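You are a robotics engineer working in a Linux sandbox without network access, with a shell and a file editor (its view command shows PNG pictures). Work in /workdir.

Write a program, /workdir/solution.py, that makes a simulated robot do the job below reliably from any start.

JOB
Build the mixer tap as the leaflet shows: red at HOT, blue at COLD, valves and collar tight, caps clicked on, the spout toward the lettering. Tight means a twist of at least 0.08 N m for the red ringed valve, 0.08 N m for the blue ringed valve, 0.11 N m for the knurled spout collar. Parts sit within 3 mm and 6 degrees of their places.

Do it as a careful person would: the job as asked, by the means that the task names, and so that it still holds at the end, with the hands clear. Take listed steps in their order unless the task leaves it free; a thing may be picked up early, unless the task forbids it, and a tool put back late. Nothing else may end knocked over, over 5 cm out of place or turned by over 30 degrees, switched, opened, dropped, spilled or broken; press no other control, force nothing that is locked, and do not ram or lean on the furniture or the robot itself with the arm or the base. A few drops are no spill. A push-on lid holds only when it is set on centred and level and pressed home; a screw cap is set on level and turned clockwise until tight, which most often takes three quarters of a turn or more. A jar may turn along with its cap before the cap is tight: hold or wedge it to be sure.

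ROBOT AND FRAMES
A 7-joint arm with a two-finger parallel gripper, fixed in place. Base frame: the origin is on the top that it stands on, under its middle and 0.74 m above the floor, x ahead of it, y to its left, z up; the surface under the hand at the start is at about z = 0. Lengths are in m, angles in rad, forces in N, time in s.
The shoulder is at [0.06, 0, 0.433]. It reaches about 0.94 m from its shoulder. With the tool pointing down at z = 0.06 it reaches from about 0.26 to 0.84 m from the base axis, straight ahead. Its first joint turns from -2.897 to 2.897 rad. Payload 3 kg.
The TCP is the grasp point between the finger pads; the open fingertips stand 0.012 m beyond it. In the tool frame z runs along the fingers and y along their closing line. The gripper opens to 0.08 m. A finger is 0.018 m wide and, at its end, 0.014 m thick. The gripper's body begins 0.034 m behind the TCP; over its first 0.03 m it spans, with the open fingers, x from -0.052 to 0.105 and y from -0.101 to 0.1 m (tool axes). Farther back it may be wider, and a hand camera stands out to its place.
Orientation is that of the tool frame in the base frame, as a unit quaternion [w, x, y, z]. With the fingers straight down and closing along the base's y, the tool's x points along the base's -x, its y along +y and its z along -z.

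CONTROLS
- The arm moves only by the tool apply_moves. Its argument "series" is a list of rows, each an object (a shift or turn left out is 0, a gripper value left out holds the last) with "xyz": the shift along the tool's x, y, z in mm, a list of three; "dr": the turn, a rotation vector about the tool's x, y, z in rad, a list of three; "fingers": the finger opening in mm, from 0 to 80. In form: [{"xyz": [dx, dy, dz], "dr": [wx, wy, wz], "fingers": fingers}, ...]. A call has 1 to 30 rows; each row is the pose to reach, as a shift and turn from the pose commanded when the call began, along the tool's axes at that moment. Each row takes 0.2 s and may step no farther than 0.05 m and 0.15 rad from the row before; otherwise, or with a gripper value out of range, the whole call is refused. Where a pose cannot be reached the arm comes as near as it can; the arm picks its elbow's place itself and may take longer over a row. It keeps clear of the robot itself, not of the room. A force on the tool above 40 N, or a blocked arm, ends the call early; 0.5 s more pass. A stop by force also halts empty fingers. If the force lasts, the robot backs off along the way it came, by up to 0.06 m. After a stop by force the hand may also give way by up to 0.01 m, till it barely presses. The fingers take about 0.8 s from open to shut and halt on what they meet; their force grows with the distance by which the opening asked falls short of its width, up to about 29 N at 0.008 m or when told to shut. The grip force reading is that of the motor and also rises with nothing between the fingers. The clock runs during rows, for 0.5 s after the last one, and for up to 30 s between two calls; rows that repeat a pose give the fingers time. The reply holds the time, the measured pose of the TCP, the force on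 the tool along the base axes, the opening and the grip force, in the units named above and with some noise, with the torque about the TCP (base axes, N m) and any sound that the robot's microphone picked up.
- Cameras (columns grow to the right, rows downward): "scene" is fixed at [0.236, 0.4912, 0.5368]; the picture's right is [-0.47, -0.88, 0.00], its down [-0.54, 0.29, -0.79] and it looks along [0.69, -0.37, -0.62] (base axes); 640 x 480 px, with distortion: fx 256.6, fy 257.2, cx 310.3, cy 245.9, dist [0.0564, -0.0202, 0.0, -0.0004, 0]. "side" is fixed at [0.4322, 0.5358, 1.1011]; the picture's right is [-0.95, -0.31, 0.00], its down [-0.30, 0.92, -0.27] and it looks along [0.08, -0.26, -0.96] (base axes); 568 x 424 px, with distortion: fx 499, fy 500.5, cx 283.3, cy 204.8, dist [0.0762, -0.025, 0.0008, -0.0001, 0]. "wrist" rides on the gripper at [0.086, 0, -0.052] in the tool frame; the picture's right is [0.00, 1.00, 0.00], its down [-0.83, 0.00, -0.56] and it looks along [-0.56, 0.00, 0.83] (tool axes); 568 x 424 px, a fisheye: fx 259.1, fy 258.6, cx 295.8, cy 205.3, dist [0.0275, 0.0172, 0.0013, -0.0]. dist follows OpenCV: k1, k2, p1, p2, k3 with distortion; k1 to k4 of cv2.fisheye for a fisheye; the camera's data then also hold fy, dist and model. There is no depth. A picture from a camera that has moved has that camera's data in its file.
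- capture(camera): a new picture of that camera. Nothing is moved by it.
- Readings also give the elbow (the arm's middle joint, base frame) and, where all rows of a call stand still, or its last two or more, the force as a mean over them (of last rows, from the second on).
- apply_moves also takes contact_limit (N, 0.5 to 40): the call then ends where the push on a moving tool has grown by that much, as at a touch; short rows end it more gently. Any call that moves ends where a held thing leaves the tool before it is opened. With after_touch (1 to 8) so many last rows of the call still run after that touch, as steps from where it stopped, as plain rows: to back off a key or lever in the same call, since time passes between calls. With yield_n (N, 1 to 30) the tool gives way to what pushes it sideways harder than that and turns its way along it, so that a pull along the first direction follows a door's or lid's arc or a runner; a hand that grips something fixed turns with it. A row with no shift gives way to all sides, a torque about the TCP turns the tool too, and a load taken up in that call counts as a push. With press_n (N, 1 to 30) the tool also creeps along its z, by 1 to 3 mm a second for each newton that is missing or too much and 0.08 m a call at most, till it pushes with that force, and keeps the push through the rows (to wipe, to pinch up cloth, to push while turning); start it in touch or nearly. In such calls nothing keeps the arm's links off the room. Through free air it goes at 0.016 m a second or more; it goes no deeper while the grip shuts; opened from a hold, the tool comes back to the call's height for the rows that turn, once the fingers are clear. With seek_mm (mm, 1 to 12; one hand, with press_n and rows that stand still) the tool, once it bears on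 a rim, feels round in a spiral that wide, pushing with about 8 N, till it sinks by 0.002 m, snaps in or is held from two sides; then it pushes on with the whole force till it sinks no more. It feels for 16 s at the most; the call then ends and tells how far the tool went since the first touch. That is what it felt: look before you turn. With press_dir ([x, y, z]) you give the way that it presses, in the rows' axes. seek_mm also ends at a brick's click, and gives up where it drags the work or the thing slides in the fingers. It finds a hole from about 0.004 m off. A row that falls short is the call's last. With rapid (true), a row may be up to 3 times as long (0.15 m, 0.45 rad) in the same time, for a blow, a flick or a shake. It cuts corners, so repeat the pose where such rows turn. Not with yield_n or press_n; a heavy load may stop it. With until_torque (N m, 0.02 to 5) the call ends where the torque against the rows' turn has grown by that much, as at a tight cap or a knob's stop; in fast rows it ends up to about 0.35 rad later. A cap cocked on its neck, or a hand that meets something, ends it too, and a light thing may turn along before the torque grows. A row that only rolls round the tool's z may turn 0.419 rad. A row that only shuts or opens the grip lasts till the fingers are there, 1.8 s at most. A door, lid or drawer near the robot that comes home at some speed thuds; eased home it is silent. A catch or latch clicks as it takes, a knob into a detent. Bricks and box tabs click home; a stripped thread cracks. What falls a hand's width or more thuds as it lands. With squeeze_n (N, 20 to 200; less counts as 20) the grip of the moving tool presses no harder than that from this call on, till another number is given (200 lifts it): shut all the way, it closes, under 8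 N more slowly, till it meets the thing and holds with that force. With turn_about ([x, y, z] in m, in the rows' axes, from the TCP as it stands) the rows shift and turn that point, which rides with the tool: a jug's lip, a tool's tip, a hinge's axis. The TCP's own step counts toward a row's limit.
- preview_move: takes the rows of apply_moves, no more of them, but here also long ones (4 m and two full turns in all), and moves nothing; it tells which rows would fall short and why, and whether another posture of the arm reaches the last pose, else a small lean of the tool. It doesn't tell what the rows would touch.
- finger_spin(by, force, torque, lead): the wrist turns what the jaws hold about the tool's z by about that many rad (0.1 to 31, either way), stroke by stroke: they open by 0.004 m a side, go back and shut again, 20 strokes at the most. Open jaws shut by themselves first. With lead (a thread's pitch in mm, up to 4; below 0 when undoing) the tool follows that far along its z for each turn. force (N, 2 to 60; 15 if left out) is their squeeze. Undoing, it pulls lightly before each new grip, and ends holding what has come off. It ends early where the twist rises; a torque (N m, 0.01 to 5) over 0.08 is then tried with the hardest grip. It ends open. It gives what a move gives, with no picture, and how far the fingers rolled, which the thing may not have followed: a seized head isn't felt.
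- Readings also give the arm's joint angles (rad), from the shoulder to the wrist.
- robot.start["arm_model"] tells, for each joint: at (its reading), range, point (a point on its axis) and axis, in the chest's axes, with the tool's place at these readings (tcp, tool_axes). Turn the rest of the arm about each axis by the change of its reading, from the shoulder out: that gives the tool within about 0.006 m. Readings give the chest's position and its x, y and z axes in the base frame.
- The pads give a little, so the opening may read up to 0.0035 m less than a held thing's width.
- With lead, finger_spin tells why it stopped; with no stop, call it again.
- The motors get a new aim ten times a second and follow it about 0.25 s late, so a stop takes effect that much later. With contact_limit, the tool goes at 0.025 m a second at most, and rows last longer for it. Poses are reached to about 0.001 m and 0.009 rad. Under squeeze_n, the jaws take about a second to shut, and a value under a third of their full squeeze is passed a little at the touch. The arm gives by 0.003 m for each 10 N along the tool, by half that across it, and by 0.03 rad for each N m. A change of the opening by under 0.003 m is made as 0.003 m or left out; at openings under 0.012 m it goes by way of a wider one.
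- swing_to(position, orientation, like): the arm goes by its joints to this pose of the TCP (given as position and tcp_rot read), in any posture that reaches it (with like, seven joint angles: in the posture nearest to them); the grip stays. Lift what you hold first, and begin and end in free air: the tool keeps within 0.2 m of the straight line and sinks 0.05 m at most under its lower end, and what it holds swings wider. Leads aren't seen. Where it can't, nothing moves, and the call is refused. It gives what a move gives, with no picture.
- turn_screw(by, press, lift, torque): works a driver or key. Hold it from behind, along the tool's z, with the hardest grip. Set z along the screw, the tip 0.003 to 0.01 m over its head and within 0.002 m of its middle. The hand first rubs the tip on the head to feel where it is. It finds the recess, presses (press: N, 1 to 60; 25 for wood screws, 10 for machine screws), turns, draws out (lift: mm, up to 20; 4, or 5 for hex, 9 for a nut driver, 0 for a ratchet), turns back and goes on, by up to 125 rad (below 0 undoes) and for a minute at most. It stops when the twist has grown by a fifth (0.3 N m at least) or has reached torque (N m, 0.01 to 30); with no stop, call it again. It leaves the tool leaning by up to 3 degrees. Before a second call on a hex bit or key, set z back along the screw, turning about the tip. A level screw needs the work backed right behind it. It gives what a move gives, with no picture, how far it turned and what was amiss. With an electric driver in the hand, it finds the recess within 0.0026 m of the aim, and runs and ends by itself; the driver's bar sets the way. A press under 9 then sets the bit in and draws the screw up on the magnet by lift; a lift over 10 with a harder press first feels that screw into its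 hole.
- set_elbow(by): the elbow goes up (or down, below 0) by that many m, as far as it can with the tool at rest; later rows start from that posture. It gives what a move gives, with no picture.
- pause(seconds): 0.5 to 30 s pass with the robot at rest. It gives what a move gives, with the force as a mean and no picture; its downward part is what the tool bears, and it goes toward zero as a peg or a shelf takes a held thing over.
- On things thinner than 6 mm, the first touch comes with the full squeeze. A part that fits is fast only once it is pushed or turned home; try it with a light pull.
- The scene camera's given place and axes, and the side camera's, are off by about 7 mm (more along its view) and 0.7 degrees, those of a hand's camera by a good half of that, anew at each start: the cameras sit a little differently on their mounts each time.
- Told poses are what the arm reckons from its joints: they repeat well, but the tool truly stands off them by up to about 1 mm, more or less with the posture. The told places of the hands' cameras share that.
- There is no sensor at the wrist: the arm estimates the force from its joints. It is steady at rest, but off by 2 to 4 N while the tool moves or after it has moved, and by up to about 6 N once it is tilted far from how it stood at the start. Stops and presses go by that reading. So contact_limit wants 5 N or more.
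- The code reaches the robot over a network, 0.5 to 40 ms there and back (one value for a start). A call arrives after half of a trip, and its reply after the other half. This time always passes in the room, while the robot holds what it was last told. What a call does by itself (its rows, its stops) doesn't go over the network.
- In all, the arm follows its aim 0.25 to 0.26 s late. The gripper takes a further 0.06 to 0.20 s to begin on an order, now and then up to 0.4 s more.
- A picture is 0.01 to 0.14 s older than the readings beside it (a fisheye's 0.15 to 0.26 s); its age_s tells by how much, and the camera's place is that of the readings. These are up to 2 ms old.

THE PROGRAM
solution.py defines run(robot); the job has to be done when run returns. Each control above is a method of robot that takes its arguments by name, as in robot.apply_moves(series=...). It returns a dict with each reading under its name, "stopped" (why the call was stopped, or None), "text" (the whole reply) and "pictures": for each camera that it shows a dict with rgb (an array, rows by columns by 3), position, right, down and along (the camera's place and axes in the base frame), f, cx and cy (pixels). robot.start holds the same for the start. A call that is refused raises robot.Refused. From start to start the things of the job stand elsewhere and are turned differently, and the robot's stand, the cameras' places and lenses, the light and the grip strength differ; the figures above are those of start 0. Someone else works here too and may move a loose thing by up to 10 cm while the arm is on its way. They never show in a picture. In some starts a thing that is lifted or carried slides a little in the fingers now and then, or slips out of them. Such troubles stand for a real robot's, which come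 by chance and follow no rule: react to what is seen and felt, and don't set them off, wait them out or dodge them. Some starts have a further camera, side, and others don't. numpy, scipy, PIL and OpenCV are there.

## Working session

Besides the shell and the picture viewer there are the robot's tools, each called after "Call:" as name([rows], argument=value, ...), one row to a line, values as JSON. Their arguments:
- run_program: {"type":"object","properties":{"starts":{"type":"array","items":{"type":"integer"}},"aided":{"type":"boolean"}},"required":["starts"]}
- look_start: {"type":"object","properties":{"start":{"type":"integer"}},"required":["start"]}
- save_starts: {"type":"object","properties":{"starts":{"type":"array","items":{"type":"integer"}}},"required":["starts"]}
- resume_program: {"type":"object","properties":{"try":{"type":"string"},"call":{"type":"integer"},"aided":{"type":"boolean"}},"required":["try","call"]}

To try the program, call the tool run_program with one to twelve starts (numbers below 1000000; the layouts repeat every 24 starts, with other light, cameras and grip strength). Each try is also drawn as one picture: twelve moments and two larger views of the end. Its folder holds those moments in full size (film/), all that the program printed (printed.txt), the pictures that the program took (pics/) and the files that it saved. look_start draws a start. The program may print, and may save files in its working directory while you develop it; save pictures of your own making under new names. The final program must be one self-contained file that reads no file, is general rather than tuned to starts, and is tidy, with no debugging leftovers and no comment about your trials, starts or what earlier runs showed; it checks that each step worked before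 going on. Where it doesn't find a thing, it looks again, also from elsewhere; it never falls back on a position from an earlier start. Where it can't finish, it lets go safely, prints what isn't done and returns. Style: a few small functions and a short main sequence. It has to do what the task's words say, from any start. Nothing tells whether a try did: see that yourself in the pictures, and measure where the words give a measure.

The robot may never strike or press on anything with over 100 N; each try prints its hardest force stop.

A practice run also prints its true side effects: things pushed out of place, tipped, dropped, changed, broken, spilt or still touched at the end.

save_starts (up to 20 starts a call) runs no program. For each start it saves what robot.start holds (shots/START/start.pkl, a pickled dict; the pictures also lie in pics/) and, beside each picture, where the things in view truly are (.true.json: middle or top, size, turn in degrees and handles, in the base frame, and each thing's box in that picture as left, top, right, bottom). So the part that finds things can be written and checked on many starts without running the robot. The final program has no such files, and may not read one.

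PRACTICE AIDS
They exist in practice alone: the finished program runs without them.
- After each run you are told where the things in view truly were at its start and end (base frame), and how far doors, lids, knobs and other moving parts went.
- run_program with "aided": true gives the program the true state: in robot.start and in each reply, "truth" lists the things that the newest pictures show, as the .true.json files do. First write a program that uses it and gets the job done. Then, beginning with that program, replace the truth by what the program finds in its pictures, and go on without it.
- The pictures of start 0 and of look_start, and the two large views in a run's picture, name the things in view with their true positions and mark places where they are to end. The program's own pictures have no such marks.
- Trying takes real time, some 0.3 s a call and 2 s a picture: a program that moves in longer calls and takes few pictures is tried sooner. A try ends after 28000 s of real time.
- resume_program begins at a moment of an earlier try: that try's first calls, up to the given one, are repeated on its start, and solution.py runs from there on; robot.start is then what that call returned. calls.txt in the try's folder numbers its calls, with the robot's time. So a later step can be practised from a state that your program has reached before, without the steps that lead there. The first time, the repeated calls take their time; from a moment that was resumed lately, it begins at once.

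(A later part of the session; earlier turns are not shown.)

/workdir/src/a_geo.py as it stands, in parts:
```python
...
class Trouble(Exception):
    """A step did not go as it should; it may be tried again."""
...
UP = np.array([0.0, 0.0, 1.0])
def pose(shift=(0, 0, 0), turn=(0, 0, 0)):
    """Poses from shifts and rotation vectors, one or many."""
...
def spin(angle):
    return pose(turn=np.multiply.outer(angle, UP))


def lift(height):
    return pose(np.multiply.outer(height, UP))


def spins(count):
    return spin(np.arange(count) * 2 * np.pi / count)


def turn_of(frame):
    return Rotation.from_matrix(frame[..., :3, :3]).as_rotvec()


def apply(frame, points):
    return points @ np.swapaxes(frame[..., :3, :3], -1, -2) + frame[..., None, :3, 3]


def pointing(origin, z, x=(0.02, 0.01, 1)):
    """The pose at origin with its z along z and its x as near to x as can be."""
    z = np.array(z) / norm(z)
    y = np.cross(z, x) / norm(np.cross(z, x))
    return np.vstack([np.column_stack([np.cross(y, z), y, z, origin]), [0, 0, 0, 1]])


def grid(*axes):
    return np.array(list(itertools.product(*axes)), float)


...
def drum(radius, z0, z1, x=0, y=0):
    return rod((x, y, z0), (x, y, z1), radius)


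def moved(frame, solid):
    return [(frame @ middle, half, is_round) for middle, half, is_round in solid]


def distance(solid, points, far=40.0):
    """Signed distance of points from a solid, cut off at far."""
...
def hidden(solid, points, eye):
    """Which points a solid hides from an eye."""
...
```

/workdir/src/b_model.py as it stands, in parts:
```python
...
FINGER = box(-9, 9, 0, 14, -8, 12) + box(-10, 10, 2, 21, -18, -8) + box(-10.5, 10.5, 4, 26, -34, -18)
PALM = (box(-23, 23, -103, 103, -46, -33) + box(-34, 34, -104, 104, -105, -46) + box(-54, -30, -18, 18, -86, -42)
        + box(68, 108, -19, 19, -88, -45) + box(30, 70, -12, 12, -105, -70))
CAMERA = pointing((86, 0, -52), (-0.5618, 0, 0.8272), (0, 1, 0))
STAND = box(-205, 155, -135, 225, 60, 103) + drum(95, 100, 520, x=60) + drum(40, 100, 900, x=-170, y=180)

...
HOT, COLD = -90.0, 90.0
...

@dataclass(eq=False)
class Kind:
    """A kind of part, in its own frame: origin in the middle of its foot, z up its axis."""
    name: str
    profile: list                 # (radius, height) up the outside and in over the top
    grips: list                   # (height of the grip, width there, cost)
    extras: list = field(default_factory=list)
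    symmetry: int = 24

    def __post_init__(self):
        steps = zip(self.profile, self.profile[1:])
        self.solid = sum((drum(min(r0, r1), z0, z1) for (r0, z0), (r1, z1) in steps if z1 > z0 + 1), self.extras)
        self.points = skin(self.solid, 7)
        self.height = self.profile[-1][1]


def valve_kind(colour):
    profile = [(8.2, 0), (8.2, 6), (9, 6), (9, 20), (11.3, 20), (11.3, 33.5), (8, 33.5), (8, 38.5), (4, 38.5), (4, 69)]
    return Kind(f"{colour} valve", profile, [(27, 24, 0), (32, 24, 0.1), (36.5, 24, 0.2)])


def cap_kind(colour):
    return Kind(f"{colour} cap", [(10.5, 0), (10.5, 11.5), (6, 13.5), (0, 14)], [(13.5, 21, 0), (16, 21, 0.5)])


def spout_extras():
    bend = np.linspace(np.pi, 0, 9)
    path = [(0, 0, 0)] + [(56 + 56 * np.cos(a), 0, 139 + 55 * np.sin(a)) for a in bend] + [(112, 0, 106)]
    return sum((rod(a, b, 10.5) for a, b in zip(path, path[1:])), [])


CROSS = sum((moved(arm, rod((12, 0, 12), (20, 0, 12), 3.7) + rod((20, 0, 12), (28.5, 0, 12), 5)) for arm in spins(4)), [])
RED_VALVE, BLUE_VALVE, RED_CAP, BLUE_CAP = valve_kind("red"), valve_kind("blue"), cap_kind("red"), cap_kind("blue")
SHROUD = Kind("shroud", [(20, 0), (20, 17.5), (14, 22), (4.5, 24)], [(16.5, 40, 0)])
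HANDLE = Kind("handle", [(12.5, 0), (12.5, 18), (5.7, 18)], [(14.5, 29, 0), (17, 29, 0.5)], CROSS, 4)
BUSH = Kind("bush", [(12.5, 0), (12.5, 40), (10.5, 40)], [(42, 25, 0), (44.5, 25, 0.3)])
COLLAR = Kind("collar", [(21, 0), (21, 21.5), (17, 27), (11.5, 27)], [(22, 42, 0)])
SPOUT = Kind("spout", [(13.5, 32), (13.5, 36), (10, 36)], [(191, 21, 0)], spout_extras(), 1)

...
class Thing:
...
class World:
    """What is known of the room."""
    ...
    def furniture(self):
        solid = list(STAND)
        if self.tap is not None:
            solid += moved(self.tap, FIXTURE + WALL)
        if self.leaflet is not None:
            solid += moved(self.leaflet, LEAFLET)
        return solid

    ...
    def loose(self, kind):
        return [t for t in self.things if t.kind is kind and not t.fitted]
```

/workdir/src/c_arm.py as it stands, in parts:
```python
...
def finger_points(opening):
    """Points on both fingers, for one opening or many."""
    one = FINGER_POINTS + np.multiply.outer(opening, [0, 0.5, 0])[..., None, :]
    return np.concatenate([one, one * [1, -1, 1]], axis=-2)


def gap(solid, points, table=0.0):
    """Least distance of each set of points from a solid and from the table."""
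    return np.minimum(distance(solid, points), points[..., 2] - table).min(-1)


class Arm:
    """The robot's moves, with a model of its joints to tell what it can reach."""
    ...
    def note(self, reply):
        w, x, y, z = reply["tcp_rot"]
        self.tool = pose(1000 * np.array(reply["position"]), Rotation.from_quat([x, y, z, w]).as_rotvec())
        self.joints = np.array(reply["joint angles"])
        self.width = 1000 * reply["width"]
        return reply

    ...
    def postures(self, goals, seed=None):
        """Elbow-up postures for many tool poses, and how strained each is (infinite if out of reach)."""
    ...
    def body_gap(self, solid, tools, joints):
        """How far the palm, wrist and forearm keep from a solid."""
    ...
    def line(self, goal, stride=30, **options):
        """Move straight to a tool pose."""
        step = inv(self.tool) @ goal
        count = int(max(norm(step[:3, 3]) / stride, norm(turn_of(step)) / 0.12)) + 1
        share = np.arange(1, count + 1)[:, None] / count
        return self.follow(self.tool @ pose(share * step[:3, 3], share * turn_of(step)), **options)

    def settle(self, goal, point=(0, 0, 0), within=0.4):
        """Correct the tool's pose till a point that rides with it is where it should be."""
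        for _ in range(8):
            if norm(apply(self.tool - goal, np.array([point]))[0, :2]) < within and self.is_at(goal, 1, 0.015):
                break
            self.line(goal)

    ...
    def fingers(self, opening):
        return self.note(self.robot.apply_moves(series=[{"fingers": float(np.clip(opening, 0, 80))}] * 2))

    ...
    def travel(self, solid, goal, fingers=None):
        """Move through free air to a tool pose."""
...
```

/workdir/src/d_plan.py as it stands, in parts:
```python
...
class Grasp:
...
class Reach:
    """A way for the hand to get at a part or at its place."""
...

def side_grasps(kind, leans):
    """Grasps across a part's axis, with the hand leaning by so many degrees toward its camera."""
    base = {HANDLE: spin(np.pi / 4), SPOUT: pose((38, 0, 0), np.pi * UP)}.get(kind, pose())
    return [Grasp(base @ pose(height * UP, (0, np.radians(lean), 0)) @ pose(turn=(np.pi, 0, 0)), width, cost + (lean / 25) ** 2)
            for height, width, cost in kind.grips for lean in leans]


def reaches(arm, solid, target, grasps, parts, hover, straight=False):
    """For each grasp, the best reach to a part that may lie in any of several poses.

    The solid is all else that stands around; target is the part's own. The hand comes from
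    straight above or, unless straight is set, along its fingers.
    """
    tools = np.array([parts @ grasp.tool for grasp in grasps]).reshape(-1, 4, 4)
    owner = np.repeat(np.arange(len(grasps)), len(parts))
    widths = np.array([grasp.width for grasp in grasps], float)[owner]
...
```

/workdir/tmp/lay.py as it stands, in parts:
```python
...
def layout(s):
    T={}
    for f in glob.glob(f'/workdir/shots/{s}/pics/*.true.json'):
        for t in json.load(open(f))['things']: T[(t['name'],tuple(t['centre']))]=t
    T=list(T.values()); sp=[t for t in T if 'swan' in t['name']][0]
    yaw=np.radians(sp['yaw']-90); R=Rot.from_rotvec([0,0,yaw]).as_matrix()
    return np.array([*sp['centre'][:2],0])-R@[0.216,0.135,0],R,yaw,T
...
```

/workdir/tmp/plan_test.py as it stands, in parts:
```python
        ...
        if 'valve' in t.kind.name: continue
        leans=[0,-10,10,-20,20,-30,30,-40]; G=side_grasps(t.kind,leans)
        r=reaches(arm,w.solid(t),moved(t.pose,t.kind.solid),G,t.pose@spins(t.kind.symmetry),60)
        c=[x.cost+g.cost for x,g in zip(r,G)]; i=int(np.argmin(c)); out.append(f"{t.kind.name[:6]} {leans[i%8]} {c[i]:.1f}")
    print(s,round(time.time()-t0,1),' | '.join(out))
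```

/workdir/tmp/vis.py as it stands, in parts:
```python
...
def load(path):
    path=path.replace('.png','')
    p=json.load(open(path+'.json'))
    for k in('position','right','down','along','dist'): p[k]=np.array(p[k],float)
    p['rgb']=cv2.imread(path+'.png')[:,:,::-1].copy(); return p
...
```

View /workdir/tmp/a.png

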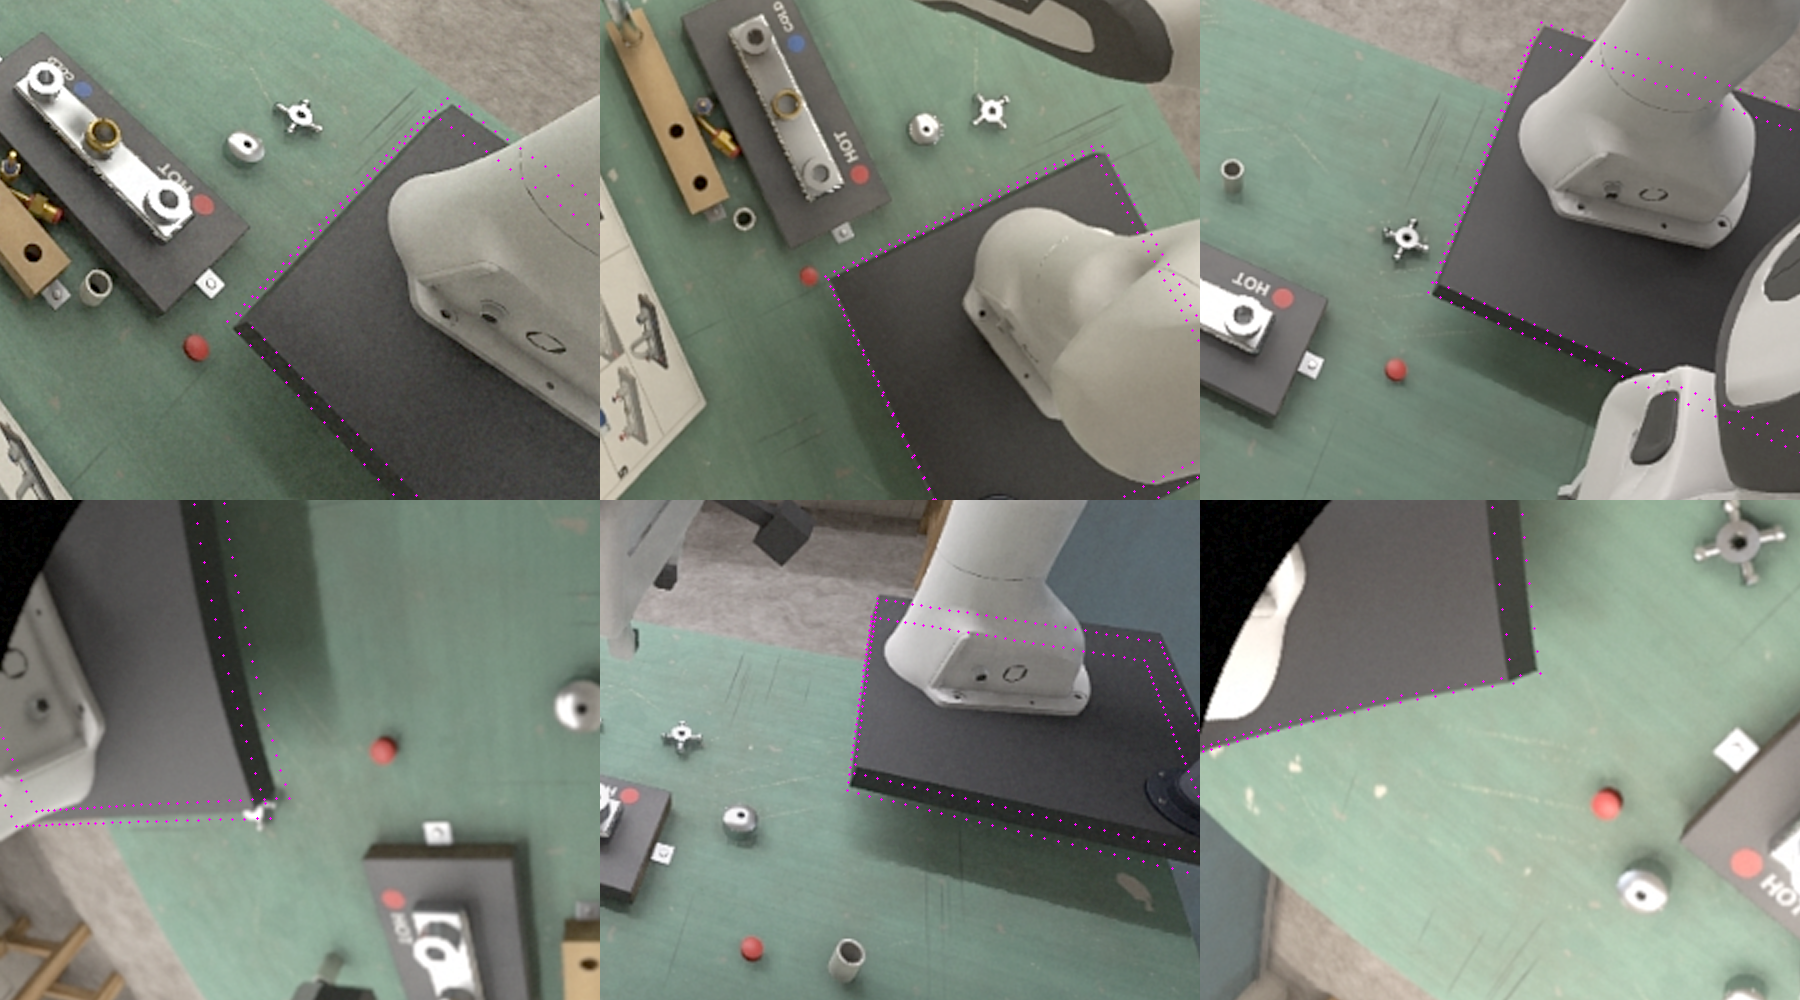

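```bash
cd /workdir/src && python3 - <<'E'
import re
s=open('b_model.py').read()
s=s.replace("STAND = box(-205, 155, -135, 225, 60, 103) + drum(95, 100, 520, x=60)","STAND = box(-201, 151, -131, 221, 72, 101) + drum(90, 100, 520, x=60)")
s=s.replace("box(-23, 23, -103, 103, -46, -33) + box(-34, 34, -104, 104, -105, -46) + box(-54, -30, -18, 18, -86, -42)","box(-21, 21, -101, 101, -46, -34) + box(-32, 32, -102, 102, -105, -46) + box(-52, -30, -16, 16, -84, -44)")
s=s.replace("box(68, 108, -19, 19, -88, -45)","box(69, 106, -17, 17, -86, -47)")
open('b_model.py','w').write(s)
s=open('d_plan.py').read()
s=s.replace('''    base = {HANDLE: spin(np.pi / 4), SPOUT: pose((38, 0, 0), np.pi * UP)}.get(kind, pose())
    return [Grasp(base @ pose(height * UP, (0, np.radians(lean), 0)) @ pose(turn=(np.pi, 0, 0)), width, cost + (lean / 25) ** 2)
            for height, width, cost in kind.grips for lean in leans]''','''    return [Grasp(place @ pose(turn=(0, np.radians(lean), 0)) @ pose(turn=(np.pi, 0, 0)), width, cost + (lean / 25) ** 2)
            for place, width, cost in kind.grips for lean in leans]''')
open('d_plan.py','w').write(s)
s=open('b_model.py').read()
s=s.replace("[(27, 24, 0), (32, 24, 0.1), (36.5, 24, 0.2)]","[(lift(27), 24, 0), (lift(32), 24, 0.1), (lift(36.5), 24, 0.2)]")
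s=s.replace("[(13.5, 21, 0), (16, 21, 0.5)]","[(lift(13.5), 21, 0), (lift(16.5), 21, 0.5)]").replace("[(16.5, 40, 0)]","[(lift(16.5), 40, 0)]")
s=s.replace("[(14.5, 29, 0), (17, 29, 0.5)]","[(pose(14.5 * UP, np.pi / 4 * UP), 29, 0), (pose(17 * UP, np.pi / 4 * UP), 29, 0.5), (lift(16), 57, 3)]")
s=s.replace("[(42, 25, 0), (44.5, 25, 0.3)]","[(lift(42), 25, 0), (lift(44.5), 25, 0.3)]").replace("[(22, 42, 0)]","[(lift(22), 42, 0)]").replace("[(191, 21, 0)]","[(pose((38, 0, 191), np.pi * UP), 21, 0)]")
open('b_model.py','w').write(s)
E
cd /workdir/tmp && sed -i 's/leans=\[0,-10,10,-20,20,-30,30,-40\]/leans=[0,-10,10,-18,18,-25,25,-32,32,-40,-48]/; s/leans\[i%8\]/leans[i%len(leans)]/' plan_test.py && export OMP_NUM_THREADS=1 && (python3 plan_test.py 0 1 2 3 4 5 6 7 8 9 10 11 > p1.txt & python3 plan_test.py 12 13 14 15 16 17 18 19 20 21 22 23 > p2.txt; wait; cat p1.txt p2.txt | sed -E 's/\| [a-z ]+ -?[0-9]+ 0\.[0-9] ?//g')
```

```text
156 558
0 6.7 shroud -25 1.8 | handle 10 1.2 
1 8.2 shroud 0 0.1 | red ca -18 1.7 
2 7.0 shroud 0 0.1 | handle -18 2.0 | red ca -25 2.6 
3 13.0 shroud 10 0.4 | collar -18 1.3
4 4.3 shroud 0 0.1 | blue c -18 1.8 
5 6.7 shroud 0 0.1 | red ca -10 1.0 
6 8.8 shroud 0 0.1 | shroud -18 1.0 | bush 32 3.8 | red ca 18 1.2 
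7 6.3 shroud 0 0.1 | bush 25 1.9 | red ca 0 inf 
8 9.1 shroud 0 0.1 | handle 25 5.6 | red ca 10 1.2 | blue c -10 1.0 
9 14.7 shroud 0 0.3 
10 5.4 shroud -25 1.6 | blue c 25 3.6 | collar 0 inf
11 5.7 shroud 0 0.1 | handle -40 4.3 | blue c -10 1.4 | collar -25 2.0
156 558
12 13.1 shroud -25 1.7 | handle -25 2.3 | red ca 0 inf 
13 12.5 shroud 0 0.1 | handle -18 1.8 
14 10.8 shroud 0 0.1 | handle 25 4.0 
15 6.4 shroud 0 0.1 | spout -18 1.0 | red ca -32 5.4 
16 13.5 shroud 0 0.1 | handle -25 1.7 | collar 25 1.6
17 3.9 shroud -10 0.3 
18 10.6 shroud 0 0.2 | handle 10 1.0 | red ca -25 2.0 
19 4.0 shroud 25 1.7 | handle -32 3.1 | blue c -10 1.0 
20 6.3 shroud 0 0.2 | handle 10 1.3 
21 11.3 shroud -25 4.7 | handle 0 2.6 
22 13.8 shroud 0 0.2 | handle -10 1.2 | blue c -18 3.1 
23 6.0 shroud 0 0.2 | handle 10 1.1 | blue c 18 8.2 
```

```bash
cd /workdir/src && python3 - <<'E'
s=open('b_model.py').read()
s=s.replace('''    return Kind(f"{colour} valve", profile, [(lift(27), 24, 0), (lift(32), 24, 0.1), (lift(36.5), 24, 0.2)])''','''    grasps = (across(lift(36), 24, 0, LEANS) + across(pose((5.8, 0, 31)), 24, 0, (42, 48, 55, 65, 78, 90))
              + across(pose((-5.8, 0, 31)), 24, 0, (-55, -65, -78, -90)))
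    ends = [Grasp(pose((up, side, 34.5)) @ pose(turn=(0, -np.pi / 2, 0)) @ spin(turn), 69, 1 + abs(side) / 4 + up / 10)
            for up in (3, 5.5) for side in (0, -3.5, 3.5, -7, 7) for turn in (np.pi / 2, -np.pi / 2)]
    sides = [Grasp(pose((3.5, 0, height)) @ pose(turn=(0, -np.pi / 2, 0)) @ spin(turn), width, cost)
             for height, width, cost in ((27, 24, 0), (9, 18, 2), (50, 8, 3)) for turn in (0, np.pi)]
    return Kind(f"{colour} valve", profile, grasps, ends + sides)''')
s=s.replace('''@dataclass(eq=False)
class Kind:''','''@dataclass
class Grasp:
    tool: np.ndarray              # the tool's pose in the part's frame
    width: float
    cost: float = 0.0


LEANS = (0, -10, 10, -18, 18, -25, 25, -32, 32, -40, -48)


def across(place, width, cost=0.0, leans=LEANS):
    """Grasps across a part's axis, with the hand leaning by so many degrees toward its camera."""
    return [Grasp(place @ pose(turn=(0, np.radians(lean), 0)) @ pose(turn=(np.pi, 0, 0)), width, cost + (lean / 25) ** 2)
            for lean in leans]


@dataclass(eq=False)
class Kind:''')
s=s.replace('''    grips: list                   # (height of the grip, width there, cost)
''','''    grasps: list                  # those with which it can be fitted
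    holds: list = field(default_factory=list)    # further grasps that only serve to move it
''')
s=s.replace("[(lift(13.5), 21, 0), (lift(16.5), 21, 0.5)]","across(lift(13.5), 21) + across(lift(16.5), 21, 0.5)").replace("[(lift(16.5), 40, 0)]","across(lift(16.5), 40)")
s=s.replace("[(pose(14.5 * UP, np.pi / 4 * UP), 29, 0), (pose(17 * UP, np.pi / 4 * UP), 29, 0.5), (lift(16), 57, 3)], CROSS, 4","\n              across(lift(14.5) @ spin(np.pi / 4), 29) + across(lift(17) @ spin(np.pi / 4), 29, 0.5) + across(lift(16), 57, 3),\n              extras=CROSS, symmetry=4")
s=s.replace("[(lift(42), 25, 0), (lift(44.5), 25, 0.3)]","across(lift(41), 25) + across(lift(44), 25, 0.3)").replace("[(lift(22), 42, 0)]","across(lift(22), 42)").replace("[(pose((38, 0, 191), np.pi * UP), 21, 0)], spout_extras(), 1","across(pose((38, 0, 191), np.pi * UP), 21),\n             extras=spout_extras(), symmetry=1")
open('b_model.py','w').write(s)
s=open('d_plan.py').read()
a=s.index('@dataclass\nclass Grasp'); b=s.index('@dataclass\nclass Reach'); s=s[:a]+s[b:]
a=s.index('def side_grasps'); b=s.index('def reaches'); s=s[:a]+s[b:]
open('d_plan.py','w').write(s)
E
cat > x_aided.py <<'E'


NAMES={'red ringed valve':RED_VALVE,'blue ringed valve':BLUE_VALVE,'valve shroud':SHROUD,'cross handle':HANDLE,'red handle cap':RED_CAP,'blue handle cap':BLUE_CAP,'spout bush':BUSH,'knurled spout collar':COLLAR,'swan neck spout':SPOUT}
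class Eyes:
    def __init__(self, arm, world): self.arm, self.world, self.robot = arm, world, arm.robot
    def pose_of(self, t):
        p=np.array(t['centre'])*1000; a=np.radians(t['yaw']); k=NAMES.get(t['name'])
        if k is SPOUT: return pose([*p[:2],t['foot_top_z'][0]*1000],(a-np.pi/2)*UP)@pose((-56,0,0))
        if t['tilt']>30:
            d=np.array([np.sin(a),-np.cos(a),0]); return pointing(p-k.height/2*d,d,UP)
        return pose([*p[:2],t['foot_top_z'][0]*1000],a*UP)
    def truth(self, cam='wrist'):
        self.arm.note(self.robot.pause(seconds=0.5))
        return self.robot.capture(camera=cam)['truth']
    def find_tap(self):
        s=[t for t in self.robot.start['truth'] if 'swan' in t['name']][0]; yaw=np.radians(s['yaw']-90)
        self.world.tap=pose([1000*s['centre'][0],1000*s['centre'][1],0],yaw*UP)@pose((-216,-135,0))
        self.world.leaflet=self.world.tap@pose((-110,230,0))
        self.adopt(self.robot.start['truth'])
    def adopt(self, T):
        fitted=[t for t in self.world.things if t.fitted]; self.world.things=list(fitted); seen=set()
        for t in T:
            if (t['name'],tuple(t['centre'])) in seen: continue
            seen.add((t['name'],tuple(t['centre'])))
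            if t['name']=='leaflet': self.world.leaflet=pose([1000*t['centre'][0],1000*t['centre'][1],0],np.radians(t['yaw'])*UP)@pose((0,-96,0)); continue
            P=self.pose_of(t); k=NAMES[t['name']]
            if not any(f.kind is k and norm((f.pose-P)[:3,3])<15 for f in fitted): self.world.things.append(Thing(k,P))
    def survey(self):
        T=[]
        for x,y in ((-230,-110),(230,-110),(200,110),(-120,110)):
            view_from(self.arm,self.world,apply(self.world.tap,np.array([[x,y,0.]]))[0],300); T+=self.truth()
        self.adopt(T+self.truth('scene')+self.truth('side'))
    def nearest(self, kind, p):
        L=[t for t in self.truth() if NAMES.get(t['name']) is kind]
        return min(L,key=lambda t:norm(np.array(t['centre'])*1000-p),default=None)
    def refit(self, thing):
        t=self.nearest(thing.kind,thing.pose[:3,3])
        if t is None: return False
        P=self.pose_of(t); d=norm((P-thing.pose)[:3,3])
        if d>2: print('DBG refit moved',thing.kind.name,round(d,1),t['centre'],t['tilt'],'tcp',np.round(self.arm.tool[:3,3]),'t',self.robot.pause(seconds=.5)['clock'])
        if d>120: return False
        thing.pose=P; return True
    def in_hand(self):
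        arm=self.arm; k=arm.held.kind; P=arm.tool@inv(arm.grasp); c=apply(P,np.array([[56 if k is SPOUT else 0,0,102 if k is SPOUT else k.height/2]]))[0]
        t=self.nearest(k,c)
        if t is None: print('DBG not seen in hand'); return
        d=np.array(t['centre'])*1000-c; tilt=np.degrees(np.arccos(np.clip(P[2,2],-1,1)))
        if norm(d)>1.6 or abs(tilt-t['tilt'])>1.5: print('DBG hand',k.name,np.round(arm.tool[:3,:3].T@d,1),'tilt',round(tilt),t['tilt'],'w',arm.width, t['centre'] if norm(d)>20 else '')
        if norm(d)>30: raise Trouble('lost')
        if norm(d)>1.2 and k is not SPOUT: arm.grasp=inv(pose(d)@P)@arm.tool
    def aim(self, x): pass
    def seated(self, thing):
        t=self.nearest(thing.kind,thing.pose[:3,3]); print('DBG seated',t and (t['foot_top_z'],t['tilt'],t['yaw'])); return t is not None and abs(t['foot_top_z'][0]*1000-thing.pose[2,3])<2.6
E
cat >> d_plan.py <<'E'


def cheapest(options):
    return min(options, key=lambda reach: reach.cost, default=Reach(np.inf))


def view_from(arm, world, point, range_, avoid=(), subject=None):
    """Put the hand's camera where it sees a point from above, from a side other than those to avoid."""
    solid = world.solid()
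    yaw, lean, slant, far = grid(np.arange(16) * np.pi / 8, (-0.5, -0.25, 0, 0.25), (0.1, 0.35, 0.6), (1, 1.4, 1.9)).T
    offsets = np.column_stack([np.sin(slant), 0 * slant, np.cos(slant)]) * (range_ * far)[:, None]
    hands = pose(offsets, np.outer(lean, (0, 1, 0))) @ pose(turn=(np.pi, 0, 0)) @ pose(-CAMERA[:3, 3])
    tools = pose(point) @ spin(yaw) @ hands
    eyes = (tools @ CAMERA)[:, :3, 3]
    joints, strain = arm.postures(tools)
    cost = strain + 0.3 * abs(joints - arm.joints).max(1) + 3 * lean ** 2 + 2 * slant ** 2 + 4 * (far - 1)
    cost += np.where(slant + lean > 0.7, np.inf, 0)
    for eye in avoid:
        cost += 8 * np.maximum(1 - norm(eyes - eye, axis=1) / (0.7 * range_), 0)
    best = np.inf, None
    marks = point[None] if subject is None else apply(subject.pose, subject.kind.points[::5])
    others = world.solid(subject)
    for index in np.argsort(cost):
        if cost[index] >= best[0]:
            break
        tool = tools[index:index + 1]
        if min(arm.body_gap(solid, tool, joints[index:index + 1])[0], gap(solid, apply(tool, finger_points(80)))[0]) > 15:
            total = cost[index] + 12 * hidden(others, marks + 2 * UP, eyes[index]).mean()
            best = min(best, (total, tool[0]), key=lambda option: option[0])
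    if best[1] is None:
        raise Trouble("no place to look from")
    arm.travel(solid, best[1], fingers=80)
E
cat > f_job.py <<'E'


# ---------------------------------------------------------------- the job

@dataclass
class Step:
    kind: Kind
    x: float                      # the port
    entry: float                  # height of the part's foot where it meets its seat
    rest: float                   # ... where it comes to rest
    home: float                   # ... when it is screwed or pressed home
    torque: float = 0.0
    turn: float = 0.0


STEPS = [Step(RED_VALVE, HOT, 74, 60, 54, 0.16), Step(BLUE_VALVE, COLD, 74, 60, 54, 0.16),
         Step(SHROUD, HOT, 123, 74, 74), Step(SHROUD, COLD, 123, 74, 74),
         Step(HANDLE, HOT, 123, 98, 98), Step(HANDLE, COLD, 123, 98, 98),
         Step(RED_CAP, HOT, 123, 118, 116), Step(BLUE_CAP, COLD, 123, 118, 116),
         Step(BUSH, 0, 79, 53, 50), Step(COLLAR, 0, 90, 74, 68, 0.22), Step(SPOUT, 0, 95, 62, 62, turn=-np.pi / 2)]


class Fitter:
    def __init__(self, robot):
        self.robot, self.arm, self.world = robot, Arm(robot), World()
        self.eyes = Eyes(self.arm, self.world)

    def seat(self, step, height):
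        return self.world.tap @ pose((step.x, 0, height), step.turn * UP)

    def picks(self, thing, grasps, solid=None):
        solid = self.world.solid(thing) if solid is None else solid
        hover = 60 if thing.kind is SPOUT else 55
        return reaches(self.arm, solid, moved(thing.pose, thing.kind.solid), grasps,
                       thing.pose @ spins(thing.kind.symmetry), hover, thing.kind is SPOUT)

    def placings(self, step, thing, grasps):
        seat = self.seat(step, step.home if step.kind is COLLAR else step.rest)
        return reaches(self.arm, self.world.solid(thing), [], grasps, seat @ spins(step.kind.symmetry),
                       step.entry + 22 - seat[2, 3], True)

    def best_pick(self, thing, grasps, solid=None):
        options = self.picks(thing, grasps, solid)
        for reach, grasp in zip(options, grasps):
            reach.cost += grasp.cost
        return cheapest(options)

    def take(self, thing, reach):
        """Grip a thing and lift it, with a look before each move."""
        arm, planned = self.arm, thing.pose
        arm.travel(self.world.solid(), reach.hover, fingers=reach.opening)
        for goal in (reach.tool, None):
            if not self.eyes.refit(thing) or shifted(thing.kind, planned, thing.pose) > 2.5:
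                arm.line(reach.hover)
                raise Trouble(f"the {thing.kind.name} is not where it was")
            if goal is not None and arm.line(goal, contact_limit=10)["stopped"]:
                arm.line(reach.hover)
                raise Trouble(f"the hand met something on its way to the {thing.kind.name}")
            arm.settle(reach.tool, within=0.7)
        arm.fingers(0)
        print("DBG grip", thing.kind.name, arm.width, "cost", round(reach.cost, 1), "tilt", round(np.degrees(np.arccos(-arm.tool[2, 2]))), np.round(arm.joints, 1))
        if abs(arm.width + 1.5 - reach.grasp.width) > 4:
            arm.fingers(reach.opening)
            arm.line(reach.hover)
            raise Trouble(f"the fingers missed the {thing.kind.name}")
        arm.held, arm.grasp = thing, reach.grasp.tool @ inv(reach.tool) @ arm.tool
        self.world.things.remove(thing)
        self.eyes.in_hand()
        arm.line(lift(8) @ arm.tool)
        arm.line(lift(8) @ reach.hover)
        self.eyes.in_hand()

    def let_go(self, opening, away):
        arm, thing = self.arm, self.arm.held
        thing.pose = arm.tool @ inv(arm.grasp)
        self.world.things.append(thing)
        arm.held = None
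        arm.fingers(opening)
        arm.line(away)
        return thing

    def set_aside(self, grasps):
        """Lay the held thing on a free spot from which it can be taken with one of some grasps."""
        arm, thing, solid = self.arm, self.arm.held, self.world.solid()
        rest = pose()
        if thing.kind in (RED_VALVE, BLUE_VALVE):
            back = -arm.grasp[:3, 2]
            rest = pointing((-34.5, 0, 12.3), (1, 0, 0), UP) @ spin(-np.arctan2(back[1], back[0]))
        spots = apply(self.world.tap, grid(np.arange(-280, 281, 40), np.arange(-200, 81, 40), [0]))
        room = distance(solid, spots + 10 * UP, 110)
        order = np.argsort(abs(norm(spots - arm.points[0] * [1, 1, 0], axis=1) - 500) / 5 - room)
        best = Reach(np.inf)
        for spot, yaw in itertools.product(spots[order[:5]], np.arange(8) * np.pi / 4):
            place = pose(spot, yaw * UP) @ rest
            reach = reaches(arm, solid, [], [Grasp(arm.grasp, arm.width)], place[None], 50, True)[0]
            if reach.cost < best.cost and grasps:
                reach.cost += self.best_pick(Thing(thing.kind, place), grasps).cost - min(g.cost for g in grasps)
            best = cheapest([best, reach])
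            if best.cost < 1.2:
                break
        if best.tool is None:
            raise Trouble(f"no room to put the {thing.kind.name} down")
        arm.travel(solid, best.hover)
        self.eyes.in_hand()
        arm.line(best.tool, contact_limit=6)
        self.let_go(best.opening, best.hover)

    def fetch(self, step):
        """Get the step's part into the hand, with a grasp that lets it be fitted."""
        for _ in range(5):
            thing = self.find(step)
            grasps = [Grasp(grasp.tool, grasp.width, grasp.cost + reach.cost)
                      for grasp, reach in zip(step.kind.grasps, self.placings(step, thing, step.kind.grasps)) if reach.grasp]
            reach = self.best_pick(thing, grasps)
            detour = self.best_pick(thing, step.kind.holds) if step.kind.holds else Reach(np.inf)
            print("DBG plan", round(reach.cost, 1), round(detour.cost, 1))
            if reach.cost < detour.cost + 8:
                return self.take(thing, reach)
            if detour.grasp:
                self.take(thing, detour)
                self.set_aside(sorted(grasps, key=lambda grasp: grasp.cost if grasp.tool[0, 3] else np.inf)[:3])
            else:
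                self.make_room(thing, grasps)
        raise Trouble(f"the {step.kind.name} cannot be gripped")

    def make_room(self, thing, grasps):
        others = [t for t in self.world.things if t is not thing and not t.fitted and t.kind is not SPOUT]
        for other in sorted(others, key=lambda t: norm((t.pose - thing.pose)[:3, 3]))[:3]:
            solid = sum((moved(t.pose, t.kind.solid) for t in self.world.things if t not in (thing, other)), self.world.furniture())
            if self.best_pick(thing, grasps + thing.kind.holds, solid).grasp:
                reach = self.best_pick(other, other.kind.holds or other.kind.grasps)
                if reach.grasp:
                    self.take(other, reach)
                    return self.set_aside([])
        raise Trouble(f"no room to grip the {thing.kind.name}")

    def find(self, step):
        for _ in range(3):
            seat = self.seat(step, 0)
            for thing in sorted(self.world.loose(step.kind), key=lambda t: norm((t.pose - seat)[:3, 3])):
                view_from(self.arm, self.world, apply(thing.pose, thing.kind.points).mean(0), 150, subject=thing)
                if self.eyes.refit(thing):
                    return thing
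            self.eyes.survey()
        raise Trouble(f"the {step.kind.name} is nowhere to be seen")

    def insert(self, step):
        """Set the held part on its seat; the reach that it went in by."""
        arm = self.arm
        for attempt in range(4):
            reach = self.placings(step, None, [Grasp(arm.grasp, arm.width)])[0]
            if not reach.grasp:
                raise Trouble(f"the {step.kind.name} cannot be fitted the way it is held")
            arm.travel(self.world.solid(), reach.hover)
            seat = inv(self.world.tap) @ reach.tool @ inv(reach.grasp.tool)
            self.eyes.aim(step.x)
            self.eyes.in_hand()
            if shifted(step.kind, inv(reach.grasp.tool), inv(arm.grasp)) > 5:
                continue
            at = lambda height: lift(height - seat[2, 3]) @ self.world.tap @ seat @ arm.grasp
            arm.settle(at(step.entry + 4), inv(arm.grasp)[:3, 3])
            arm.line(lift(step.rest - step.entry - 5.5) @ arm.tool, stride=3, contact_limit=6)
            foot = (arm.tool @ inv(arm.grasp))[2, 3]
            print("DBG foot", round(foot, 1), "tilt", round(np.degrees(np.arccos(-arm.tool[2, 2]))), np.round(arm.joints, 1))
            if foot < step.rest + 2.5:
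                return reach
            arm.line(reach.hover)
        raise Trouble(f"the {step.kind.name} does not go on")

    def press(self, force):
        down = self.arm.tool[:3, :3].T @ -UP
        return self.arm.note(self.robot.apply_moves(series=[{}] * 8, press_n=force, press_dir=down.tolist()))

    def tighten(self, step, thing):
        arm = self.arm
        grip, width = (27, 42) if step.kind is COLLAR else (36.5, 24)
        tools = lift(grip) @ self.seat(step, step.rest) @ spins(24) @ pose(turn=(np.pi, 0, 0))
        solid, costs = self.world.solid(thing), 0
        for stroke in (-1.05, -0.5, 0, 0.5, 1.05):
            swung = lift(step.home - step.rest) @ tools @ spin(stroke)
            joints, strain = arm.postures(swung)
            gaps = np.minimum(arm.body_gap(solid, swung, joints), distance(solid, apply(swung, finger_points(width + 20) * [1, 1, 1] - 3 * UP)).min(1) + 5)
            costs = costs + strain + np.maximum(1 - gaps / 8, 0) ** 2 * 5 + 0.02 * abs(joints - arm.joints).max(1)
        tool = tools[np.argmin(costs)]
        arm.travel(self.world.solid(), lift(45) @ tool, fingers=width + 14)
        arm.line(tool, contact_limit=10)
        arm.settle(tool)
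        reply = arm.note(self.robot.finger_spin(by=26, force=15, torque=step.torque, lead=2))
        print("DBG spin", reply.get("fingers rolled"), reply.get("strokes"), reply["stopped"], np.round(arm.tool[2, 3] - grip, 1), np.round(arm.joints, 1))
        arm.line(lift(50) @ arm.tool)

    def fit(self, step):
        print("DBG ==", step.kind.name, step.x, self.robot.pause(seconds=0.5)["clock"])
        self.fetch(step)
        reach = self.insert(step)
        if step.kind in (RED_CAP, BLUE_CAP):
            print("DBG heard", self.press(18).get("heard"))
        thing = self.let_go(reach.opening, lift(max(step.kind.height - 20, 0) * (step.kind is not SPOUT)) @ reach.hover)
        if step.torque:
            self.tighten(step, thing)
        thing.pose, thing.fitted = self.seat(step, step.home), True
        view_from(self.arm, self.world, thing.pose[:3, 3], 150, subject=thing)
        if not self.eyes.seated(thing):
            thing.fitted = False
            raise Trouble(f"the {step.kind.name} is not home")


def shifted(kind, old, new):
    """How far a part has moved, its turn about its axis aside."""
    marks = np.array([[0, 0, 0], [0, 0, kind.height]])
    return norm(apply(old - new, marks), axis=1).max()


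def run(robot):
    fitter = Fitter(robot)
    fitter.eyes.find_tap()
    fitter.eyes.survey()
    for step in STEPS:
        for attempt in range(3):
            try:
                fitter.fit(step)
                break
            except Trouble as trouble:
                print("TROUBLE", trouble)
                if fitter.arm.held:
                    fitter.let_go(80, lift(50) @ fitter.arm.tool)
                    fitter.eyes.survey()
        else:
            print("FAILED", step.kind.name)
            if step.kind in (RED_VALVE, BLUE_VALVE, BUSH, COLLAR):
                return
E
cat > x_rec.py <<'E'


_run = run
def run(robot):
    import pickle, time, traceback, sys, io
    log=[]; t0=time.process_time()
    class Rec:
        def __init__(s): s.start=robot.start; s.Refused=robot.Refused; s.last=robot.start
        def __getattr__(s,n):
            f=getattr(robot,n)
            def g(**k):
                o=f(**k)
                if n=='capture': log.append(dict(last={a:s.last[a] for a in('position','tcp_rot','width','clock')},truth=o.get('truth'),cam=k['camera'],tag=[sys._getframe(i).f_code.co_name for i in (2,3,4)]))
                elif 'position' in o:
                    s.last=o
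                    if o.get('heard') and o['heard']!='snap' or (o['stopped'] and n=='apply_moves' and 'as much as was asked' not in o['stopped']): print('DBG event',n,o['clock'],o.get('heard'),o['stopped'])
                return o
            return g
    out=sys.stdout; sys.stdout=buf=io.StringIO()
    try: _run(Rec())
    except Exception: traceback.print_exc(file=buf)
    sys.stdout=out; open('log.txt','w').write(buf.getvalue()); pickle.dump(log,open('log.pkl','wb'))
    L=[l for l in buf.getvalue().splitlines() if not l.startswith('DBG')]
    print('\n'.join(L[-4:])[-500:], '| cpu',round(time.process_time()-t0))
E
cat > build.sh <<'E'
#!/bin/bash
cd /workdir/src
case $1 in
 aided) cat a_geo.py b_model.py c_arm.py d_plan.py x_aided.py f_job.py x_rec.py > ../solution.py;;
 dev) cat a_geo.py b_model.py c_arm.py d_plan.py e_see.py f_job.py x_rec.py > ../solution.py;;
 final) cat a_geo.py b_model.py c_arm.py d_plan.py e_see.py f_job.py | grep -v 'print("DBG' > ../solution.py;;
esac
python3 -m py_compile ../solution.py && wc -l ../solution.py
E
chmod +x build.sh && ./build.sh aided
```

```text
795 ../solution.py
```

Call:
run_program(starts=[2], aided=true)

```text
start 2: the program ran to its end; ended at 38 s after 28 calls; force stops 0; side effects: none; picture: runs/015_start2/film.png
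truly, at the start (base frame, m): valve shroud middle [0.468, 0.34, 0.012], turned 32.0 degrees; cross handle middle [0.839, 0.177, 0.009], turned 109.0 degrees; valve shroud middle [0.331, -0.104, 0.012], turned 106.0 degrees; cross handle middle [0.354, 0.216, 0.009], turned 94.0 degrees; spout bush middle [0.639, 0.379, 0.02], turned -57.0 degrees; swan neck spout middle [0.558, -0.086, 0.106], turned -45.0 degrees; red ringed valve middle [0.705, -0.039, 0.011], turned 94.0 degrees; red handle cap middle [0.778, 0.4, 0.007], turned 37.0 degrees; blue ringed valve middle [0.622, 0.05, 0.011], turned -40.0 degrees; blue handle cap middle [0.485, -0.023, 0.007], turned 147.0 degrees; knurled spout collar middle [0.356, -0.009, 0.014], turned 111.0 degrees
truly, at the end (base frame, m): valve shroud middle [0.468, 0.34, 0.012], turned 32.0 degrees; cross handle middle [0.839, 0.177, 0.009], turned 109.0 degrees; valve shroud middle [0.331, -0.104, 0.012], turned 106.0 degrees; cross handle middle [0.354, 0.216, 0.009], turned 94.0 degrees; spout bush middle [0.639, 0.379, 0.02], turned -57.0 degrees; swan neck spout middle [0.558, -0.086, 0.106], turned -45.0 degrees; red ringed valve middle [0.705, -0.039, 0.011], turned 94.0 degrees; red handle cap middle [0.778, 0.4, 0.007], turned 37.0 degrees; blue ringed valve middle [0.622, 0.05, 0.011], turned -40.0 degrees; blue handle cap middle [0.485, -0.023, 0.007], turned 147.0 degrees; knurled spout collar middle [0.356, -0.009, 0.014], turned 111.0 degrees; leaflet middle [0.864, -0.053, 0.133], turned -131.0 degrees
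TROUBLE no room to grip the red valve
TROUBLE no room to grip the red valve
TROUBLE no room to grip the red valve
FAILED red valve | cpu 8
```

```bash
cd /workdir/tmp && cat ../runs/015_start2/log.txt | head; cat > plan_test.py <<'E'
import sys,time,pickle,types
src=''.join(open(f'/workdir/src/{n}.py').read() for n in('a_geo','b_model','c_arm','d_plan','x_aided','f_job'))
exec(src)
import lay
def setup(s):
    c,R,yaw,T=lay.layout(s); F=Fitter(types.SimpleNamespace(start=pickle.load(open(f'/workdir/shots/{s}/start.pkl','rb'))))
    F.world.tap=pose(c*1000,yaw*UP); F.eyes.adopt(T); return F
def desc(r):
    return 'inf' if not r.grasp else f"{r.cost:.1f}(w{r.grasp.width} o{r.opening:.0f} tilt{np.degrees(np.arccos(-r.tool[2,2])):.0f})"
if __name__=='__main__':
  for s in map(int,sys.argv[1:]):
    F=setup(s); out=[]; t0=time.time()
    for step in STEPS[:2]:
        t=F.world.loose(step.kind)[0]
        pl=F.placings(step,t,step.kind.grasps)
        G=[Grasp(g.tool,g.width,g.cost+r.cost) for g,r in zip(step.kind.grasps,pl) if r.grasp]
        out.append(f"{t.kind.name} place {[round(r.cost,1) for r in pl[11:]]} direct {desc(F.best_pick(t,G))} hold {desc(F.best_pick(t,t.kind.holds))}")
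    print(s,round(time.time()-t0,1),'\n   '.join(out))
E
OMP_NUM_THREADS=1 python3 plan_test.py 2 0 4
```

```text
DBG == red valve -90.0 22.3
DBG plan inf inf
TROUBLE no room to grip the red valve
DBG == red valve -90.0 29.7
DBG plan inf inf
TROUBLE no room to grip the red valve
DBG == red valve -90.0 36.1
DBG plan inf inf
TROUBLE no room to grip the red valve
FAILED red valve
2 4.5 red valve place [np.float64(2.0), np.float64(2.0), np.float64(1.7), np.float64(2.6), inf, inf, np.float64(1.5), np.float64(0.9), np.float64(0.4), np.float64(0.6)] direct 9.7(w24 o40 tilt25) hold 7.4(w69 o74 tilt45)
   blue valve place [np.float64(2.1), np.float64(2.0), np.float64(2.7), np.float64(1.9), inf, inf, np.float64(1.3), np.float64(1.2), np.float64(0.9), np.float64(1.1)] direct inf hold 7.0(w69 o80 tilt15)
0 3.6 red valve place [np.float64(2.0), np.float64(1.9), np.float64(1.7), np.float64(2.4), inf, inf, np.float64(1.5), np.float64(0.9), np.float64(0.4), np.float64(0.5)] direct inf hold 6.0(w69 o80 tilt0)
   blue valve place [np.float64(2.0), np.float64(1.9), np.float64(2.5), np.float64(1.7), inf, inf, np.float64(1.3), np.float64(1.1), np.float64(0.8), np.float64(0.7)] direct inf hold 2.9(w69 o80 tilt0)
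4 2.4 red valve place [np.float64(2.0), np.float64(1.9), np.float64(1.7), np.float64(1.2), inf, inf, np.float64(1.3), np.float64(0.8), np.float64(0.3), np.float64(0.3)] direct inf hold 1.5(w69 o80 tilt0)
   blue valve place [np.float64(2.0), np.float64(1.9), np.float64(1.6), np.float64(1.7), inf, inf, np.float64(1.5), np.float64(0.9), np.float64(0.5), np.float64(0.6)] direct inf hold inf
```

```bash
cd /workdir/src && python3 - <<'E'
s=open('d_plan.py').read()
s=s.replace("def view_from(arm, world, point, range_, avoid=(), subject=None):","def view_from(arm, world, point, range_, avoid=(), subject=None, heading=None):")
s=s.replace("    for eye in avoid:","    if heading is not None:\n        cost += 4 * (1 - np.cos(yaw - heading))\n    for eye in avoid:")
open('d_plan.py','w').write(s)
E
cat > x_collect.py <<'E'


def run(robot):
    F=Fitter(robot); E=F.eyes; arm,world=F.arm,F.world; E.find_tap(); T=[]
    world.leaflet=world.tap@pose((-110,190,0))
    yaw=turn_of(world.tap)[2]
    at=lambda x,y,z=0.: apply(world.tap,np.array([[x,y,z]]))[0]
    base=np.arctan2(*world.tap[1::-1,3])+np.pi
    for x,h in ((0,-1.6),(-50,-.2),(50,1.5),(0,3.0)):
        view_from(arm,world,at(x,20,40),190,heading=base+h); T+=E.truth()
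    for x,y in ((-270,120),(-270,-130),(0,-190),(270,-130),(270,120),(0,190)):
        view_from(arm,world,at(x,y),270); T+=E.truth()
    E.adopt(T+E.truth('scene')+E.truth('side'))
    todo=[t for t in world.things]
    while todo:
        t=min(todo,key=lambda t:norm((t.pose-arm.tool)[:3,3])); todo.remove(t); eyes=[]
        for k in range(2 if t.kind in(RED_VALVE,BLUE_VALVE) else 1):
            try: view_from(arm,world,apply(t.pose,t.kind.points).mean(0),150,eyes,subject=t); E.truth(); eyes.append((arm.tool@CAMERA)[:3,3]); print('DBG view',t.kind.name,np.round(arm.joints,1))
            except Trouble as e: print('TROUBLE',t.kind.name,e)
E
cat a_geo.py b_model.py c_arm.py d_plan.py x_aided.py f_job.py x_collect.py x_rec.py > ../solution.py
```

```text
(no output)
```

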